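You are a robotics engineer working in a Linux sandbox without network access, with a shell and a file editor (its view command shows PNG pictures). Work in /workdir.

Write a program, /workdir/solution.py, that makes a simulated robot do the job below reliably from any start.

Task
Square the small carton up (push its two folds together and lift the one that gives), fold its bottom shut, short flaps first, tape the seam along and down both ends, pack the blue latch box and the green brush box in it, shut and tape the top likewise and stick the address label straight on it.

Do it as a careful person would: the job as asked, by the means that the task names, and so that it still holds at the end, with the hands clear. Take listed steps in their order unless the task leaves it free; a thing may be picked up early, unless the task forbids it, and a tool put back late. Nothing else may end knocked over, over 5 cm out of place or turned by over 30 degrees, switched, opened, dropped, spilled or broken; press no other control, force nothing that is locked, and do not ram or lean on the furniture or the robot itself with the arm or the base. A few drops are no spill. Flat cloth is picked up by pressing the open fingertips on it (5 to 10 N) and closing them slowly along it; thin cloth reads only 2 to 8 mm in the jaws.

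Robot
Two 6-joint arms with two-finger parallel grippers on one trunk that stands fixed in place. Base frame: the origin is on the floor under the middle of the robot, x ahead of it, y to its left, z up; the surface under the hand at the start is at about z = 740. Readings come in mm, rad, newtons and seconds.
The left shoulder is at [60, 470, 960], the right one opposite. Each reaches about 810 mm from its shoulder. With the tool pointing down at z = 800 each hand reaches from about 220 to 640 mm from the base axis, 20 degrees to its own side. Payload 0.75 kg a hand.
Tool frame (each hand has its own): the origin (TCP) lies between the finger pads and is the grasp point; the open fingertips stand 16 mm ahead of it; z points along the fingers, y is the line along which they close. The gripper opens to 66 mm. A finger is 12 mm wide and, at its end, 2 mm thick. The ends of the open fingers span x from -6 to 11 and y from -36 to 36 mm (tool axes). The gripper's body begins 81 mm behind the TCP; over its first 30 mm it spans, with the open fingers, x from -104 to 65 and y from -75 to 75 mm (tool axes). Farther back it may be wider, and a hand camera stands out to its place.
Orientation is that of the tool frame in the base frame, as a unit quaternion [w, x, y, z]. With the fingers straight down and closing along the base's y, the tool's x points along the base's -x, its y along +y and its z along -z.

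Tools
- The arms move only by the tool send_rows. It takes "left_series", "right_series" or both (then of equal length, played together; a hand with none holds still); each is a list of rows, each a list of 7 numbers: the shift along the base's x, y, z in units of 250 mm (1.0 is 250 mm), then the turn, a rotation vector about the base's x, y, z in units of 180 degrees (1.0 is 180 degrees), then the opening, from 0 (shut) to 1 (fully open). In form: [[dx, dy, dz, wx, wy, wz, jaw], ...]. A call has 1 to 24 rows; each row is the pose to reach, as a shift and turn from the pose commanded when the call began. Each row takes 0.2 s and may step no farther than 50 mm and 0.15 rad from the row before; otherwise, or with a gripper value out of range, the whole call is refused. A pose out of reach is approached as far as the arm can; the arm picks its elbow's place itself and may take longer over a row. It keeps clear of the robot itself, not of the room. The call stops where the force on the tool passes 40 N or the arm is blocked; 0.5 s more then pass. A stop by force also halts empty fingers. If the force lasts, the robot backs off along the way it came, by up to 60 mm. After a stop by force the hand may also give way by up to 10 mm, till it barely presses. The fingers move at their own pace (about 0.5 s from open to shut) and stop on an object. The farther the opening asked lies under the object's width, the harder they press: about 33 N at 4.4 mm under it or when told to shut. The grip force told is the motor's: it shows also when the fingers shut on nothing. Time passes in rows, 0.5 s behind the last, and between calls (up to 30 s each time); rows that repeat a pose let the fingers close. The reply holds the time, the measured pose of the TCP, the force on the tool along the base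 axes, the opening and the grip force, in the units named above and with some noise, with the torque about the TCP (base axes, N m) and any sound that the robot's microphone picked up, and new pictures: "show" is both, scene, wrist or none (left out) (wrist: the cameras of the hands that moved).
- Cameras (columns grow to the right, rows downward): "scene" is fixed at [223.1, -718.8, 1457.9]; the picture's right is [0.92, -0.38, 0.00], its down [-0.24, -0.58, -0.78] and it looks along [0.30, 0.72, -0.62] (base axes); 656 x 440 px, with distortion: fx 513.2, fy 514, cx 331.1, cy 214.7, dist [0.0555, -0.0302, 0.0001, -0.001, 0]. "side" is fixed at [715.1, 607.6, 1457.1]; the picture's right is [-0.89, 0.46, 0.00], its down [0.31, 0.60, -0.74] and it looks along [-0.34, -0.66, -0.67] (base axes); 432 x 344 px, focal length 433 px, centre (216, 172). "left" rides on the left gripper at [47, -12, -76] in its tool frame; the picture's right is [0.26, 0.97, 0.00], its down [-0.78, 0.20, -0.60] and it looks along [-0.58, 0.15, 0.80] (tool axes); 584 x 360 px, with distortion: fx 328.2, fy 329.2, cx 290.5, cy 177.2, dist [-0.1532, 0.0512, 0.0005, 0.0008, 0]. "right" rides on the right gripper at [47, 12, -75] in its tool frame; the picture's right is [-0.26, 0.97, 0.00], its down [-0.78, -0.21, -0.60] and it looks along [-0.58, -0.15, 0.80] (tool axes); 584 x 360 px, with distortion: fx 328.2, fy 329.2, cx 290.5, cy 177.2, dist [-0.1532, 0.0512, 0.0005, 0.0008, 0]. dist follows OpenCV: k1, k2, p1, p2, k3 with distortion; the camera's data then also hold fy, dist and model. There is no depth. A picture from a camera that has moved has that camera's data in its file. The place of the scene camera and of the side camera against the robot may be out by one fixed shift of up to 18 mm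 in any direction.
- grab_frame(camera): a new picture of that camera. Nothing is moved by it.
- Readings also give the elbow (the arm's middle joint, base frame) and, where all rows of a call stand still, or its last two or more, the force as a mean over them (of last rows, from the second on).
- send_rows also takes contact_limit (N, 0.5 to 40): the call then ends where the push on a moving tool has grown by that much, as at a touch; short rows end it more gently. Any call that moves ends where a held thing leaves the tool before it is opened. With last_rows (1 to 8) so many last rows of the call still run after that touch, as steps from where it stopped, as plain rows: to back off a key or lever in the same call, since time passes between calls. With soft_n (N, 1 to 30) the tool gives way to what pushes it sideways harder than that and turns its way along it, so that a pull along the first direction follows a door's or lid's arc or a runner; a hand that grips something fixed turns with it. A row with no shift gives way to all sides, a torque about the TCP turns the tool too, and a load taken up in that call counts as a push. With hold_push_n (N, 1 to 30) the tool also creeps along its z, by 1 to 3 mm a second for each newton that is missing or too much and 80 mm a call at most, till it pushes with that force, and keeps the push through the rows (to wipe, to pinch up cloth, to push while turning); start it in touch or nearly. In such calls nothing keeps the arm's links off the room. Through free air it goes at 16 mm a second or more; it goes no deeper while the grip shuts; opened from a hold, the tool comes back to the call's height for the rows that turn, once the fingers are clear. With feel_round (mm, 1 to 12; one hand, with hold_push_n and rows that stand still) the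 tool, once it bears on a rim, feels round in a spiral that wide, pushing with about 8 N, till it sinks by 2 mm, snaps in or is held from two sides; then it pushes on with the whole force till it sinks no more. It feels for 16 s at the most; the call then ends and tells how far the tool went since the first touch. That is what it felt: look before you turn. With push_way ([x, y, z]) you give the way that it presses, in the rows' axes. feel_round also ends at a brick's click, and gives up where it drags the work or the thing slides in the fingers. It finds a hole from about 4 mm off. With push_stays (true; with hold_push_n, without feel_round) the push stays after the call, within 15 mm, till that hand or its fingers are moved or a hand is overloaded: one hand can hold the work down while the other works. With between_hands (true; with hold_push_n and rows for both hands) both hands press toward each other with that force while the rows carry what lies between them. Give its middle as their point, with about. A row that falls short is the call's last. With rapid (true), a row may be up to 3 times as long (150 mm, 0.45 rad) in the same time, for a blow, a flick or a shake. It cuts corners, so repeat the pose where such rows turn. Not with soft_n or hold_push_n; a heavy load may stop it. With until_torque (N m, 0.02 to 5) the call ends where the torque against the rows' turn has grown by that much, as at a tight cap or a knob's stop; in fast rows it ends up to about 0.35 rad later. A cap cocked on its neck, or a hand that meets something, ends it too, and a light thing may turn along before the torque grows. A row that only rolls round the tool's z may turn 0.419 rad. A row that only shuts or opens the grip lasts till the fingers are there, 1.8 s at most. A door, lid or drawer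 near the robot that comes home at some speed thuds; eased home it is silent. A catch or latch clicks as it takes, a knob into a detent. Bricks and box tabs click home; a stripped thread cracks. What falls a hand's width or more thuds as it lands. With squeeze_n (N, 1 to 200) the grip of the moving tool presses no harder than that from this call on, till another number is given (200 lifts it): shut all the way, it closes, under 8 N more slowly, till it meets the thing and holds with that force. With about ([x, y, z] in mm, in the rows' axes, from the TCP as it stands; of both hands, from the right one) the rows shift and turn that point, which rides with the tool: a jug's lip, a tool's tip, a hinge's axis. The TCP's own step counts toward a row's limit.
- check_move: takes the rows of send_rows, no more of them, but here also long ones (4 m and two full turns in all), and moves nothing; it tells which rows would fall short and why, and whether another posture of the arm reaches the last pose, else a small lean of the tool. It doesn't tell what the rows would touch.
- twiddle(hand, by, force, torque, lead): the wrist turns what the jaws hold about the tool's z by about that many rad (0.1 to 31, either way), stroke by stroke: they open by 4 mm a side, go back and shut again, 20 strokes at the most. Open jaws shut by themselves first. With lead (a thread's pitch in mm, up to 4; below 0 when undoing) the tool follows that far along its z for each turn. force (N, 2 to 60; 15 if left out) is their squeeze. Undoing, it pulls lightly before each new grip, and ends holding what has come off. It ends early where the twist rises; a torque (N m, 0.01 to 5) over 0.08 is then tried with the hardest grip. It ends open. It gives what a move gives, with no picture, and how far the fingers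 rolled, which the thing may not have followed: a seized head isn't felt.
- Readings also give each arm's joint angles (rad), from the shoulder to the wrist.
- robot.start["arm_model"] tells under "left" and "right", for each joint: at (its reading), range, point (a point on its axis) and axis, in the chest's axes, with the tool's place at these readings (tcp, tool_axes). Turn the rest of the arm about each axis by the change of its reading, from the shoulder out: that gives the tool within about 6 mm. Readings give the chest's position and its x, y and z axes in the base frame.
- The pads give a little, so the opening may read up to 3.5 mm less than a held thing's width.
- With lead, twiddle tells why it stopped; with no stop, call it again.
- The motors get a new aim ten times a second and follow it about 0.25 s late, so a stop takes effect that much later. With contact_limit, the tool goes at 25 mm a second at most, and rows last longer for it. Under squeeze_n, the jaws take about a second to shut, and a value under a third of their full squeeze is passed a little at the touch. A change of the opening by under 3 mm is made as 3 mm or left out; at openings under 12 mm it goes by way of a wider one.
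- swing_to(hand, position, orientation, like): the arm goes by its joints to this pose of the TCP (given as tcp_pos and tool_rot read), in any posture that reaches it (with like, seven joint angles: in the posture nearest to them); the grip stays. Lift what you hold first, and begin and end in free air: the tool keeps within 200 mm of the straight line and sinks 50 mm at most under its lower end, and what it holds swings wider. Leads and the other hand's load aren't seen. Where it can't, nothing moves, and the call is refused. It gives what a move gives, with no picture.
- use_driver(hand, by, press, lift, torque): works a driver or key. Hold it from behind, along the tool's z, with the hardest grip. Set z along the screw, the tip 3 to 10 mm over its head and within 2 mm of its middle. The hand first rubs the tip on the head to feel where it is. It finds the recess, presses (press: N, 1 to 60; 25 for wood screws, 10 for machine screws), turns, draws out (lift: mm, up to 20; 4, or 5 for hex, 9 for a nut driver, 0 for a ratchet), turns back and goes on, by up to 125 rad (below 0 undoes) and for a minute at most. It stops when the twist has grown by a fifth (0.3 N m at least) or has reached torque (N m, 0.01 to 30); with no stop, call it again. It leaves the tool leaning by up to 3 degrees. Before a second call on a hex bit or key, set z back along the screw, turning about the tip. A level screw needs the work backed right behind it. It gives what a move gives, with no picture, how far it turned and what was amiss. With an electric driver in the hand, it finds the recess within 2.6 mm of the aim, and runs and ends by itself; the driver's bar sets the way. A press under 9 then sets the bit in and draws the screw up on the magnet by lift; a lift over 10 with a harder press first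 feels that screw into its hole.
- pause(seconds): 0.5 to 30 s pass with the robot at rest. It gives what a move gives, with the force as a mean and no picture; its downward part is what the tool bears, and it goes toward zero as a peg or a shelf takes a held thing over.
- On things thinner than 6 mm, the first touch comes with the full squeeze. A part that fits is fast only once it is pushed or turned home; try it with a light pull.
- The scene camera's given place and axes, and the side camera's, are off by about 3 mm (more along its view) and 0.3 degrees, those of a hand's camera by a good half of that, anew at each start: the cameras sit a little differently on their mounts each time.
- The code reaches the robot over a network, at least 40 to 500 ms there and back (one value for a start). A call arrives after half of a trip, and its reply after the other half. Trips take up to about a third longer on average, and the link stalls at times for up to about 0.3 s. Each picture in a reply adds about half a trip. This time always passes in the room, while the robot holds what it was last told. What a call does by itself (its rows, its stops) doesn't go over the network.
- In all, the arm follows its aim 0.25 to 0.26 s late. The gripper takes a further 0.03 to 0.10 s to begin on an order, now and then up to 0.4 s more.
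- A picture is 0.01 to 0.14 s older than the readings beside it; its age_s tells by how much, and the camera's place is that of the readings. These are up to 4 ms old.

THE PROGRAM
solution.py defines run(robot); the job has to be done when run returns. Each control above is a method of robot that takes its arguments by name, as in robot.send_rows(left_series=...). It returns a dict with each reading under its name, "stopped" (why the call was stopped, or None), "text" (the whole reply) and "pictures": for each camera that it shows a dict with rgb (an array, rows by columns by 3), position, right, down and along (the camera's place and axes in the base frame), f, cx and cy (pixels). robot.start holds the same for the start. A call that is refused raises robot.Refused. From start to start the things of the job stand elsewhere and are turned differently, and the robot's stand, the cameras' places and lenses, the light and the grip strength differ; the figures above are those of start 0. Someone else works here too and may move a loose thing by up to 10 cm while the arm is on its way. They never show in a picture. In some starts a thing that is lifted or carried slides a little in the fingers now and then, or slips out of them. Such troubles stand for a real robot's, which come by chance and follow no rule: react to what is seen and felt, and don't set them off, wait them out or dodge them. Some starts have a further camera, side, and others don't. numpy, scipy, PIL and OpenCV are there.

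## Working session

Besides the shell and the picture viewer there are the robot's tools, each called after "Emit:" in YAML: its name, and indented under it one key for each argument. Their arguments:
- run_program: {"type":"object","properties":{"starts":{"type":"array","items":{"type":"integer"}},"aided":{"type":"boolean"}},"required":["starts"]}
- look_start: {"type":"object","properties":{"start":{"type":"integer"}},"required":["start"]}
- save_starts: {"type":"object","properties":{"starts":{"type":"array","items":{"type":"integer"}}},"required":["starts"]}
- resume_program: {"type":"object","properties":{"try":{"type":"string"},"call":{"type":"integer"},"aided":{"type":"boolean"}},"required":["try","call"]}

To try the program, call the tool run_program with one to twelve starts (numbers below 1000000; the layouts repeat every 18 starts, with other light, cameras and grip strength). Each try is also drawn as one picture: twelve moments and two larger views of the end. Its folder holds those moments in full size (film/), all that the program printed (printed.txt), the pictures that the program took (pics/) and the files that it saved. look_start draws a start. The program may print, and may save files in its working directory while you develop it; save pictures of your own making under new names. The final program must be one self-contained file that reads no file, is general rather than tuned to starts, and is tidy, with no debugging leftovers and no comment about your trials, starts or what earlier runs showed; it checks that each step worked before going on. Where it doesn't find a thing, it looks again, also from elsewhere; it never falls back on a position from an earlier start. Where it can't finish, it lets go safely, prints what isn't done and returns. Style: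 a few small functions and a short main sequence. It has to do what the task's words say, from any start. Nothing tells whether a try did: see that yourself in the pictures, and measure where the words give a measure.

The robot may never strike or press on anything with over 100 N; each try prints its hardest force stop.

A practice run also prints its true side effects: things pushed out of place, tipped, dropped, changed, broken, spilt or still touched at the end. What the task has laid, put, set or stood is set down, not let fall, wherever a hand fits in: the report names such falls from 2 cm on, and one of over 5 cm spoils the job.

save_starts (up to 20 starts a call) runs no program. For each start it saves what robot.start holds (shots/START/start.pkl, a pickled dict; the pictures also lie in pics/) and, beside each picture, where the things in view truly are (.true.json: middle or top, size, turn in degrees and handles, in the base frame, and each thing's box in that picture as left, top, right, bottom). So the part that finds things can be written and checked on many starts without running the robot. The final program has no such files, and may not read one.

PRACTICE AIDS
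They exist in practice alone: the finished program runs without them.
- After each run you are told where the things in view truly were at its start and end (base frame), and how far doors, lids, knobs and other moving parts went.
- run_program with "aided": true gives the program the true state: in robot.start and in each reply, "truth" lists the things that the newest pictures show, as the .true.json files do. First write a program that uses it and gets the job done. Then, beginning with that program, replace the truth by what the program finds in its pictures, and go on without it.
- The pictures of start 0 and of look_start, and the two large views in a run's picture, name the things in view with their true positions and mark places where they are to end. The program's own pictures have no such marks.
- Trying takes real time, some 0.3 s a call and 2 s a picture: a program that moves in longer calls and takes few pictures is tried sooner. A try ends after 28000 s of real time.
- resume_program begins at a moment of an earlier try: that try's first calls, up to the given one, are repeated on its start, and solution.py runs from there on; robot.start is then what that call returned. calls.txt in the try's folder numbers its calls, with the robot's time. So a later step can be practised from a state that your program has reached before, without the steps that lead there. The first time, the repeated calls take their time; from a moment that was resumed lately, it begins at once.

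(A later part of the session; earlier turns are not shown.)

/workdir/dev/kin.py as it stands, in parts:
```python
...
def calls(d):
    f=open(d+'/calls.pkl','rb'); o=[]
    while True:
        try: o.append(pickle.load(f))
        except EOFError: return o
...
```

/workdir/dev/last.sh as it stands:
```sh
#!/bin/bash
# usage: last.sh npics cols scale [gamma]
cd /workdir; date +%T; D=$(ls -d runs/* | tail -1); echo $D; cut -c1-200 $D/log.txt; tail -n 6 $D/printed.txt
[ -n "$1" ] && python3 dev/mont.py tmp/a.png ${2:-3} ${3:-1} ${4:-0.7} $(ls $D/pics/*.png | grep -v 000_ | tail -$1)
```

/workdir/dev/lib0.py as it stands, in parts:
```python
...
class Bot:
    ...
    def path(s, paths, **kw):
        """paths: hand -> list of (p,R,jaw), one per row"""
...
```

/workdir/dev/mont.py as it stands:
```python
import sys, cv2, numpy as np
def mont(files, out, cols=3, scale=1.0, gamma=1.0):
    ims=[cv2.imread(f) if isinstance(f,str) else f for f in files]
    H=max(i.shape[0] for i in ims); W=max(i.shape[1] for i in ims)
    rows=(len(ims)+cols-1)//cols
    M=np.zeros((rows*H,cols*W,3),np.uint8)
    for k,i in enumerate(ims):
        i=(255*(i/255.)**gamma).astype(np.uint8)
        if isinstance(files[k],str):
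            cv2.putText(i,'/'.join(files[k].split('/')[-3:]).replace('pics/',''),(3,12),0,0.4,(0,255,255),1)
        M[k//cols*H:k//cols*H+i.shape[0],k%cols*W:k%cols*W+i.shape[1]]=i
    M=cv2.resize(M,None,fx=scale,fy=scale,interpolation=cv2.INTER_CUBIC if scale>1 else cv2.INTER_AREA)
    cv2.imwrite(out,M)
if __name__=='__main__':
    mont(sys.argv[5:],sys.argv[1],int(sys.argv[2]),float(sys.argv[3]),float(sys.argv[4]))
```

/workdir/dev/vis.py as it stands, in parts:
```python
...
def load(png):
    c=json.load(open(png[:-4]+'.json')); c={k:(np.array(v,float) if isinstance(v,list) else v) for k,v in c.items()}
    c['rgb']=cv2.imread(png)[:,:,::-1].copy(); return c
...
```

Emit:
resume_program:
  try: "019_start13"
  call: 40
  aided: true

```text
start 13: the program ran to its end; ended at 160 s after 36 calls; force stops 0; side effects: none; picture: runs/020_start13/film.png
truly, at the start (base frame, mm): small carton middle [445.0, -55.0, 742.0], turned -90.0 degrees; blue latch box middle [562.0, 100.0, 760.0], turned -76.0 degrees; small carton inside top [400.0, -55.0, 818.0], turned -90.0 degrees; green brush box middle [321.0, 248.0, 756.0], turned -106.0 degrees; address label middle [550.0, 220.0, 815.0], turned -90.0 degrees; label feeder middle [576.0, 220.0, 777.0], turned -90.0 degrees; small carton back bottom flap middle [356.0, -205.0, 751.0], turned to 0.0 degrees (shut 90.0, open 0.0); small carton front bottom flap middle [356.0, -55.0, 742.0], turned to 0.0 degrees (shut 90.0, open 0.0); small carton left bottom flap middle [360.0, -20.0, 748.0], turned to 0.0 degrees (shut 90.0, open 0.0); small carton left wall middle [445.0, -20.0, 748.0], turned to 2.0 degrees (shut 90.0, open 0.0); small carton back wall middle [445.0, -205.0, 751.0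], turned to 178.0 degrees (shut 90.0, open 0.0); small carton left top flap middle [530.0, -20.0, 748.0], turned to 0.0 degrees (shut 90.0, open 0.0); small carton back top flap middle [534.0, -205.0, 751.0], turned to 0.0 degrees (shut 90.0, open 0.0); small carton front top flap middle [534.0, -55.0, 742.0], turned to 0.0 degrees (shut 90.0, open 0.0)
truly, at the end (base frame, mm): small carton middle [374.0, -43.0, 866.0], turned -132.0 degrees; blue latch box middle [563.0, 113.0, 760.0], turned -89.0 degrees; small carton inside top [431.0, -95.0, 911.0], turned -132.0 degrees; green brush box middle [321.0, 248.0, 756.0], turned -106.0 degrees; address label middle [550.0, 220.0, 815.0], turned -90.0 degrees; small carton front bottom flap middle [375.0, -44.0, 955.0], turned to 1.5 degrees (shut 90.0, open 0.0); small carton left bottom flap middle [468.0, -36.0, 951.0], turned to 0.3 degrees (shut 90.0, open 0.0); small carton left wall middle [468.0, -36.0, 866.0], turned to 54.7 degrees (shut 90.0, open 0.0); small carton back bottom flap middle [409.0, -192.0, 955.0], turned to 1.2 degrees (shut 90.0, open 0.0); small carton right bottom flap middle [316.0, -199.0, 951.0], turned to -0.0 degrees (shut 90.0, open 0.0); small carton front top flap middle [375.0, -43.0, 778.0], turned to 0.4 degrees (shut 90.0, open 0.0); small carton left top flap middle [468.0, -36.0, 782.0], turned to 0.7 degrees (shut 90.0, open 0.0); small carton right wall middle [316.0, -199.0, 866.0], turned to 54.7 degrees (shut 90.0, open 0.0); small carton back wall middle [409.0, -192.0, 866.0], turned to 125.3 degrees (shut 90.0, open 0.0); label feeder middle [576.0, 220.0, 777.0], turned -90.0 degrees; small carton right top flap middle [316.0, -199.0, 782.0], turned to -0.0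 degrees (shut 90.0, open 0.0)
truly, parts that move: small carton back bottom flap turns from 90 (shut) to 0 (open) degrees: 0 at the start, -1.9 to 1.4 on the way, 1.2 at the end; small carton front bottom flap turns from 90 (shut) to 0 (open) degrees: 0 at the start, -1.3 to 1.5 on the way, 1.5 at the end; small carton left bottom flap turns from 90 (shut) to 0 (open) degrees: 0 at the start, 0 to 3.4 on the way, 0.3 at the end; small carton left wall turns from 90 (shut) to 0 (open) degrees: 2 at the start, 2 to 86.6 on the way, 54.7 at the end; small carton back wall turns from 90 (shut) to 0 (open) degrees: 178 at the start, 93.4 to 178 on the way, 125.3 at the end; small carton left top flap turns from 90 (shut) to 0 (open) degrees: 0 at the start, 0 to 0.8 on the way, 0.7 at the end; small carton back top flap turns from 90 (shut) to 0 (open) degrees: 0 at the start, -2.7 to 0 on the way, -0.2 at the end; small carton front top flap turns from 90 (shut) to 0 (open) degrees: 0 at the start, -0.3 to 0.4 on the way, 0.4 at the end
```

```bash
cd /workdir && dev/last.sh 11 4 0.75 0.7
```

```text
20:11:33
runs/020_start13
#48 out 104s L(386 250 956) e(6 0 6) F(0 0 0) g0 R(342 -169 1020) e(2 0 -1) F(3 2 0) g39 w85 b[0 0 0 0] t[? 0 0 0] c(392 -115 866) h-40 e1z-0.00 e2z0.00 e3z-1.00
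== mark stood call 49
#54 short0 114s L(292 -27 957) e(1 0 -1) F(2 -4 2) g0 R(495 -205 959) e(0 -1 1) F(-2 -2 -2) g0 w85 b[0 0 0 0] t[1 0 0 0] c(393 -115 866) h-40 e1z0.00 e2z0.00 e3z-1.00
#56 short1 118s L(337 -69 943) e(-3 1 -2) F(-3 4 0) g0 R(448 -164 948) e(2 -3 3) F(-2 -2 -2) g0 w35 b[3 4 -1 -2] t[? 0 0 0] c(393 -116 866) h-19 e1z0.02 e2z0.05 e3z-1.00
#57 short2 120s L(345 -75 913) e(-3 1 -4) F(-3 6 -2) g0 R(440 -157 922) e(1 -2 5) F(0 -1 -2) g0 w27 b[3 3 -1 -2] t[? 0 0 -1] c(388 -121 866) h-16 e1z0.02 e2z0.06 e3z-1.00
#60 released 125s L(334 -66 970) e(-2 0 -13) F(-3 5 -4) g0 R(450 -166 988) e(0 -2 5) F(-4 -3 -2) g0 w39 b[2 2 0 -1] t[1 0 ? -1] c(387 -124 898) h-3 e1z0.03 e2z0.03 e3z-1.00
#61 short3 129s L(346 -74 891) e(0 1 -2) F(4 -6 2) g0 R(441 -154 911) e(0 2 18) F(1 -1 12) g0 w28 b[1 1 0 -1] t[1 0 ? -3] c(378 -115 866) h-3 e1z-0.05 e2z-0.06 e3z-1.00
#62 released 132s L(342 -74 930) e(-2 -1 -13) F(6 -13 2) g0 R(442 -160 944) e(0 -1 1) F(4 2 -1) g0 w36 b[1 1 1 0] t[1 0 ? -1] c(385 -116 866) h9 e1z-0.04 e2z-0.04 e3z-1.00
#63 short4 135s L(339 -69 868) e(-2 2 -7) F(3 -8 1) g0 R(444 -159 886) e(0 1 11) F(0 -1 2) g0 w42 b[0 0 2 1] t[1 0 ? 0] c(383 -115 866) h18 e1z-0.03 e2z-0.03 e3z-1.00
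#66 released 140s L(343 -72 930) e(-1 1 -12) F(2 -6 1) g0 R(442 -158 943) e(0 0 0) F(4 2 -1) g0 w48 b[0 0 2 1] t[1 0 0 0] c(384 -118 866) h34 e1z0.00 e2z0.00 e3z-1.00
#69 up 142s L(325 -57 1011) e(0 -1 -12) F(-1 2 -3) g0 R(460 -175 1033) e(-1 0 10) F(-11 -7 -6) g0 w55 b[0 0 2 1] t[1 0 0 0] c(392 -117 866) h36 e1z0.00 e2z0.00 e3z-1.00
== mark shorts call 69
(array([ 407.6,   81.8, 1086.5]), array([[-0.3,  0.7,  0.6],
       [ 0.2,  0.7, -0.7],
       [-0.9, -0. , -0.3]])) (array([ 342.7,   58.1, 1104.2]), array([[-0.2, -0.9,  0.4],
       [-0.4,  0.4,  0.8],
       [-0.9,  0. , -0.5]]))
(array([ 400.2,   79.6, 1097.6]), array([[ 0.6,  0.2,  0.8],
       [ 0.8, -0.2, -0.6],
       [ 0. ,  1. , -0.3]])) (array([ 341.8,   57.4, 1103.4]), array([[-0.2, -0.9,  0.4],
       [-0.4,  0.4,  0.8],
       [-0.9,  0. , -0.5]]))
```

View /workdir/tmp/a.png

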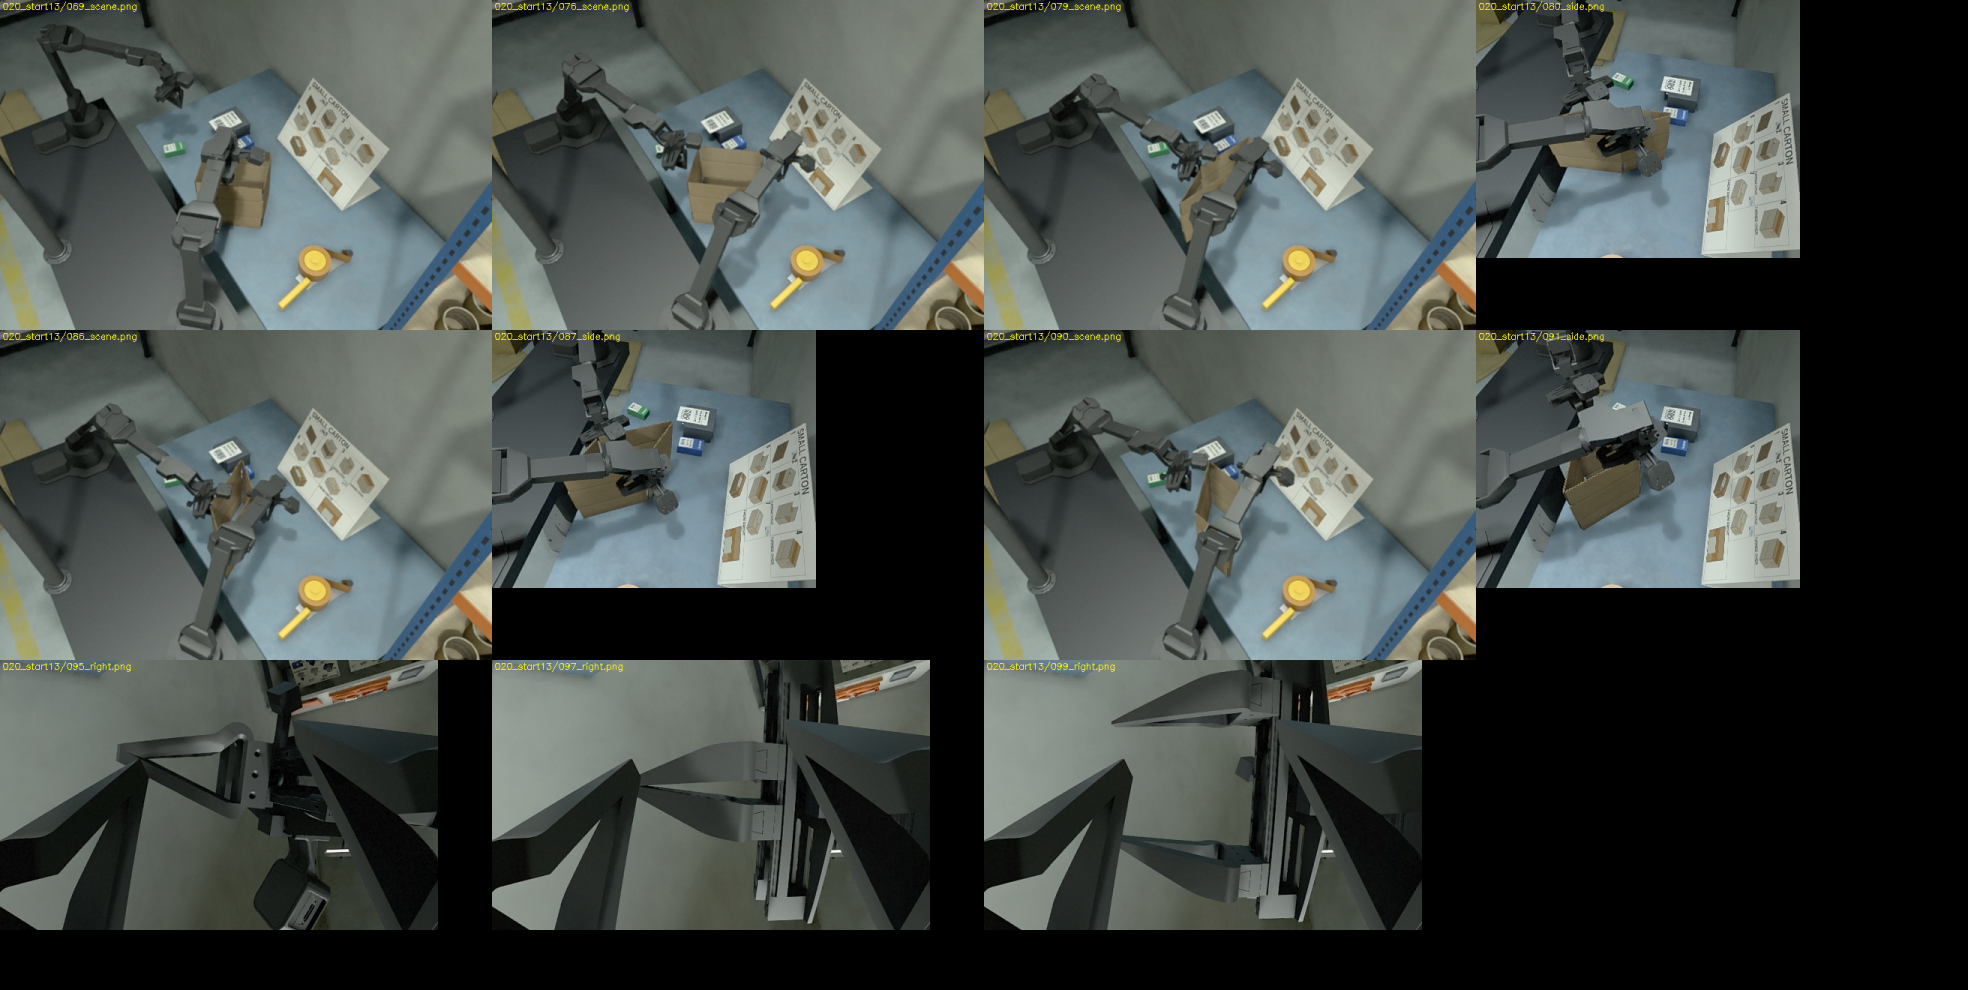

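```bash
cd /workdir && ls runs/020_start13/film; python3 - <<'E'
import sys; sys.path.insert(0,'dev')
import cv2,numpy as np,pickle
D='runs/020_start13/pics/'
ims=[]
for n,(a,b,c,d) in [('076_scene',(200,120,480,340)),('079_scene',(200,120,480,340)),('080_side',(30,60,310,280))]:
    i=cv2.imread(D+n+'.png')[b:d,a:c]; i=(255*(i/255.)**0.55).astype(np.uint8); ims.append(cv2.resize(i,None,fx=2.3,fy=2.3,interpolation=cv2.INTER_CUBIC))
cv2.imwrite('tmp/a.png',np.hstack(ims))
f=open('runs/020_start13/calls.pkl','rb'); n=40
try:
    while 1:
        c=pickle.load(f)
        if n in (54,56,57):
            print(n,c[0]); 
            for t in c[2]['truth']:
                if 'carton' in t['name']: print('  ',t['name'][13:],t.get('centre'),t.get('now'),t.get('axis'),t.get('yaw'))
        n+=1
except EOFError: pass
E
```

```text
00_62s.png
01_70s.png
02_81s.png
03_88s.png
04_100s.png
05_104s.png
06_115s.png
07_121s.png
08_136s.png
09_142s.png
10_159s.png
11_160s.png
54 send_rows
    [447.0, -60.0, 866.0] None None 141.0
   inside None None None 141.0
   right bottom flap [307.0, -44.0, 951.0] -0.0 [0.7, 0.72, 0.0] None
   left bottom flap [480.0, -187.0, 951.0] 0.0 [-0.7, -0.72, 0.0] None
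   right wall [307.0, -44.0, 866.0] 85.4 [0.0, 0.0, 1.0] None
   left wall [480.0, -187.0, 866.0] 85.4 [0.0, 0.0, 1.0] None
   front bottom flap [447.0, -60.0, 955.0] 0.1 [0.77, -0.64, 0.0] None
   back bottom flap [340.0, -171.0, 955.0] 0.0 [-0.77, 0.64, 0.0] None
   back wall [340.0, -171.0, 866.0] 94.6 [0.0, 0.0, 1.0] None
   right top flap [307.0, -44.0, 782.0] -0.0 [-0.7, -0.72, 0.0] None
   left top flap [479.0, -186.0, 782.0] 0.8 [0.7, 0.72, 0.0] None
   back top flap [340.0, -171.0, 778.0] 0.0 [0.77, -0.64, 0.0] None
   front top flap [447.0, -60.0, 778.0] 0.2 [-0.77, 0.64, 0.0] None
56 send_rows
    [455.0, -67.0, 866.0] None None -180.0
   inside None None None -180.0
   right bottom flap [285.0, -114.0, 951.0] 4.2 [0.81, 0.58, 0.0] None
   left bottom flap [504.0, -111.0, 951.0] 3.4 [-0.81, -0.58, 0.0] None
   back bottom flap [333.0, -159.0, 955.0] -1.9 [-1.0, -0.01, 0.0] None
   front bottom flap [455.0, -66.0, 955.0] -1.3 [1.0, 0.01, 0.0] None
   right wall [283.0, -112.0, 866.0] 35.2 [0.0, 0.0, 1.0] None
   left wall [505.0, -113.0, 866.0] 35.2 [0.0, 0.0, 1.0] None
   back wall [333.0, -158.0, 866.0] 144.8 [0.0, 0.0, 1.0] None
   right top flap [283.0, -112.0, 782.0] -0.0 [-0.81, -0.58, 0.0] None
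   back top flap [333.0, -158.0, 778.0] -0.3 [1.0, 0.01, 0.0] None
   front top flap [455.0, -67.0, 778.0] 0.0 [-1.0, -0.01, 0.0] None
57 send_rows
    [451.0, -74.0, 866.0] None None -173.0
   inside None None None -173.0
   left bottom flap [498.0, -105.0, 951.0] 2.9 [-0.84, -0.55, 0.0] None
   front bottom flap [451.0, -73.0, 955.0] -1.3 [0.99, 0.11, 0.0] None
   right bottom flap [279.0, -130.0, 951.0] 3.3 [0.84, 0.55, 0.0] None
   back bottom flap [326.0, -162.0, 955.0] -1.6 [-0.99, -0.11, 0.0] None
   right wall [278.0, -128.0, 866.0] 26.8 [0.0, 0.0, 1.0] None
   left wall [499.0, -107.0, 866.0] 26.8 [0.0, 0.0, 1.0] None
   back wall [326.0, -161.0, 866.0] 153.2 [0.0, 0.0, 1.0] None
   right top flap [278.0, -128.0, 782.0] -0.0 [-0.84, -0.55, 0.0] None
   back top flap [326.0, -161.0, 778.0] -0.9 [0.99, 0.11, 0.0] None
   front top flap [451.0, -74.0, 778.0] -0.3 [-0.99, -0.11, 0.0] None
```

View /workdir/tmp/a.png

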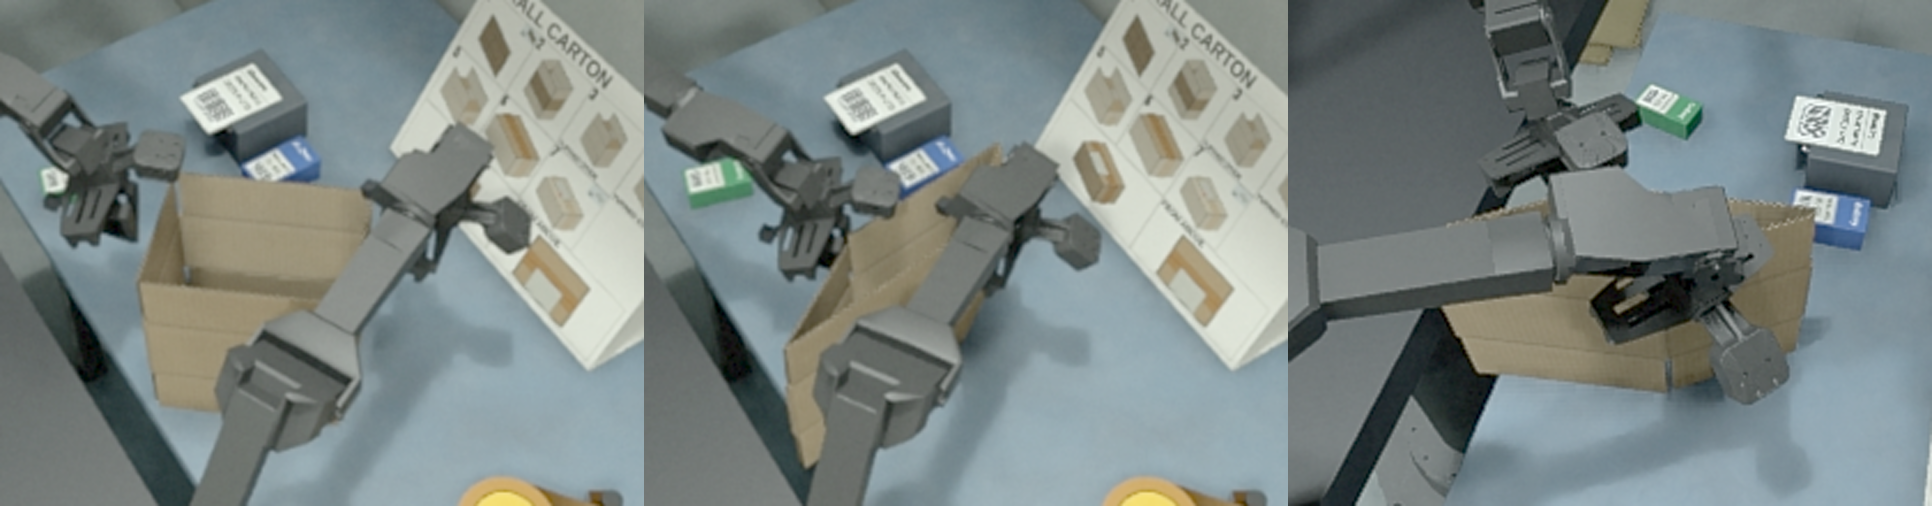

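```bash
cd /workdir && cat dev/core.py
```

```text
import math
import cv2
import numpy as np
from scipy.ndimage import map_coordinates
from scipy.optimize import least_squares
from scipy.spatial.transform import Rotation

X, Y, Z = np.eye(3)
HANDS = ('left', 'right')
SIDE = {'left': -1, 'right': 1}
SHOULDER = {'left': np.array([60., 470., 960.]), 'right': np.array([60., -470., 960.])}
UPPER, CRANK, FORE, HAND, TIP = 300., 60., 300., 199.7, 16.
LOW = np.array([-3.05, -1.81, 0.04, -3.05, -1.83, -3.05])
HIGH = np.array([3.05, 1.22, 3.10, 3.05, 2.19, 3.05])
LAG = np.radians([0.15, 0.85, 0.4, 0.15, 0.15, 0.2])
TABLE = 740.


def vec(*v):
    return np.array(v, float)


def unit(v):
    return np.asarray(v, float) / np.linalg.norm(v)


def turn(w):
    return Rotation.from_rotvec(w).as_matrix()


def rot(axis, degrees):
    return turn(unit(axis) * math.radians(degrees))


def rotvec(R):
    return Rotation.from_matrix(R).as_rotvec()


def frame(z, y):
    """Axes with z along z and y as near to y as can be."""
    z = unit(z)
    y = unit(y - z * np.dot(y, z))
    return np.column_stack([np.cross(y, z), y, z])


def ry(a):
    c, s = math.cos(a), math.sin(a)
    return np.array([[c, 0, s], [0, 1, 0], [-s, 0, c]])


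def rz(a):
    c, s = math.cos(a), math.sin(a)
    return np.array([[c, -s, 0], [s, c, 0], [0, 0, 1]])


def tilt(heading, lean, roll=0):
    """Tool pointing down, leaned toward a heading and rolled about itself (degrees)."""
    return rz(math.radians(heading)) @ ry(math.radians(180 - lean)) @ rz(math.radians(roll))


def tip(point, R):
    """The tool pose that puts the fingertips at a point."""
    return np.asarray(point, float) - TIP * R[:, 2], R


def forward(hand, q):
    s = SIDE[hand]
    waist = rz(s * q[0])
    fore = waist @ ry(q[1] + q[2])
    R = fore @ rz(s * q[3]) @ ry(q[4]) @ rz(s * q[5])
    return SHOULDER[hand] + waist @ ry(q[1]) @ vec(CRANK, 0, UPPER) + FORE * fore[:, 2] + HAND * R[:, 2], R


def inverse(hand, p, R, near):
    """Joint angles for a tool pose, in the posture nearest to near; beyond reach the arm is stretched."""
    s = SIDE[hand]
    w = p - HAND * R[:, 2] - SHOULDER[hand]
    upper, crank = math.hypot(UPPER, CRANK), math.atan2(CRANK, UPPER)
    d = min(np.linalg.norm(w), upper + FORE - 1)
    bend = math.acos((d * d - upper ** 2 - FORE ** 2) / (2 * upper * FORE))
    lift = math.atan2(math.hypot(w[0], w[1]), w[2]) - math.atan2(FORE * math.sin(bend), upper + FORE * math.cos(bend))
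    q = [s * math.atan2(w[1], w[0]), lift - crank, bend + crank]
    M = (rz(s * q[0]) @ ry(q[1] + q[2])).T @ R
    options = []
    for k in (1, -1):
        wrist = vec(s * math.atan2(k * M[1, 2], k * M[0, 2]), k * math.acos(np.clip(M[2, 2], -1, 1)),
                    s * math.atan2(k * M[2, 1], -k * M[2, 0]))
        wrist += 2 * math.pi * np.round((near[3:] - wrist) / (2 * math.pi))
        options.append(np.r_[q, wrist])
    return min(options, key=lambda o: np.abs(o - near).sum())


def blend(a, b, t):
    return a[0] + t * (b[0] - a[0]), turn(t * rotvec(b[1] @ a[1].T)) @ a[1]


def steps(a, b, mm, rad):
    return max(1, math.ceil(np.linalg.norm(b[0] - a[0]) / mm - 1e-6), math.ceil(np.linalg.norm(rotvec(b[1] @ a[1].T)) / rad - 1e-6))


class Arm:
    """One arm: where it truly is, where it was told to be, and what lies between the two."""

    def __init__(self, hand, reply):
        self.hand, self.offset, self.jaw = hand, np.zeros(6), 1.
        self.read(reply)
        self.settle()

    def read(self, reply):
        w, x, y, z = reply[self.hand + '_tool_rot']
        self.reading = vec(*reply[self.hand + '_tcp_pos']), Rotation.from_quat([x, y, z, w]).as_matrix()
        self.q = inverse(self.hand, *self.reading, np.delete(reply[self.hand + '_joint angles'], 2))
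        self.gap, self.force = reply[self.hand + '_finger_gap'], vec(*reply[self.hand + '_contact_force'])

    def settle(self):
        self.told, self.aim, self.sag = self.reading, self.q + self.offset, np.zeros(6)

    @property
    def pose(self):
        return forward(self.hand, self.q + self.offset)

    @property
    def goal(self):
        return forward(self.hand, self.aim)

    @property
    def tip(self):
        p, R = self.pose
        return p + TIP * R[:, 2]

    @property
    def miss(self):
        return self.pose[0] - self.goal[0]

    def commands(self, joints):
        """Poses to command for a run of true joint angles, leading each joint by its friction."""
        poses, play, held = [], np.zeros(6), self.aim.copy()
        for q in joints:
            play = np.clip(play + (q - held) / math.radians(0.15), -1, 1)
            held = q
            poses.append(forward(self.hand, q - self.offset + self.sag + LAG * play))
        return poses + [poses[-1], forward(self.hand, held - self.offset + self.sag)]


class Body:
    """Both arms, moved by true poses."""

    def __init__(self, robot):
        self.robot, self.reply = robot, robot.start
        self.arm = {h: Arm(h, robot.start) for h in HANDS}
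        self.left, self.right = self.arm['left'], self.arm['right']

    def take(self, reply):
        self.reply = reply
        for arm in self.arm.values():
            arm.read(reply)
        return reply

    def play(self, joints, jaws=None, **options):
        """Runs the arms through lists of joint angles, one a row. False if the robot stopped them."""
        poses = {h: [self.arm[h].told] + self.arm[h].commands(q) for h, q in joints.items()}
        rows = {h: [] for h in poses}
        for i in range(1, len(next(iter(poses.values())))):
            n = max(steps(p[i - 1], p[i], 48, 0.145) for p in poses.values())
            for h, p in poses.items():
                rows[h] += [blend(p[i - 1], p[i], k / n) for k in range(1, n + 1)]
        for h, jaw in (jaws or {}).items():
            self.arm[h].jaw = jaw
        count = len(next(iter(rows.values())))
        for chunk in np.array_split(np.arange(count), math.ceil(count / 24)):
            series = {}
            for h in rows:
                p0, R0 = self.arm[h].told
                series[h + '_series'] = [np.r_[(p - p0) / 250, rotvec(R @ R0.T) / math.pi, self.arm[h].jaw].tolist()
                                         for p, R in (rows[h][i] for i in chunk)]
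            stopped = self.take(self.robot.send_rows(**series, **options))['stopped']
            for h in rows:
                if stopped:
                    self.arm[h].settle()
                else:
                    self.arm[h].told = rows[h][chunk[-1]]
            if stopped:
                return False
        for h, q in joints.items():
            self.arm[h].aim = q[-1]
        return True

    def move(self, ways, speed=35, jaws=None, **options):
        """Takes each hand straight from pose to pose of its list, both in step; speed is in mm a row."""
        ways = {h: [self.arm[h].goal] + (w if isinstance(w, list) else [w]) for h, w in ways.items()}
        joints = {h: [self.arm[h].aim] for h in ways}
        for i in range(1, len(next(iter(ways.values())))):
            n = max(steps(w[i - 1], w[i], speed, min(0.12, speed / 120)) for w in ways.values())
            for h, w in ways.items():
                for k in range(1, n + 1):
                    joints[h].append(inverse(h, *blend(w[i - 1], w[i], k / n), joints[h][-1]))
        return self.play({h: q[1:] for h, q in joints.items()}, jaws, **options)

    def shift(self, by, speed=10, **options):
        return self.move({h: (self.arm[h].goal[0] + d, self.arm[h].goal[1]) for h, d in by.items()}, speed, **options)

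    def swing(self, goals, jaws=None):
        """Takes each hand to a pose by its joints, ending with the wrist in its plain posture."""
        ends = {h: inverse(h, *g, vec(0, 0, 0, 0, 1.5, 0)) for h, g in goals.items()}
        n = max(2, *(math.ceil(np.abs(q - self.arm[h].aim).max() / 0.11) for h, q in ends.items()))
        return self.play({h: list(np.linspace(self.arm[h].aim, q, n + 1)[1:]) for h, q in ends.items()}, jaws)

    def trim(self, *hands, within=1.5):
        """In free air: brings the hands onto their goals, and learns how far they sag."""
        for _ in range(3):
            off = [h for h in hands if np.linalg.norm(self.arm[h].miss) > within]
            if not off:
                return
            aims = {h: [self.arm[h].aim] for h in off}
            for arm in (self.arm[h] for h in off):
                arm.sag = arm.sag + 0.7 * (arm.aim - arm.q - arm.offset)
                arm.aim = arm.q + arm.offset
            self.play(aims)

    def grip(self, hand, jaw, **options):
        arm = self.arm[hand]
        arm.jaw = jaw
        self.take(self.robot.send_rows(**{hand + '_series': [[0] * 6 + [jaw]] * 3}, **options))
        return arm.gap
```

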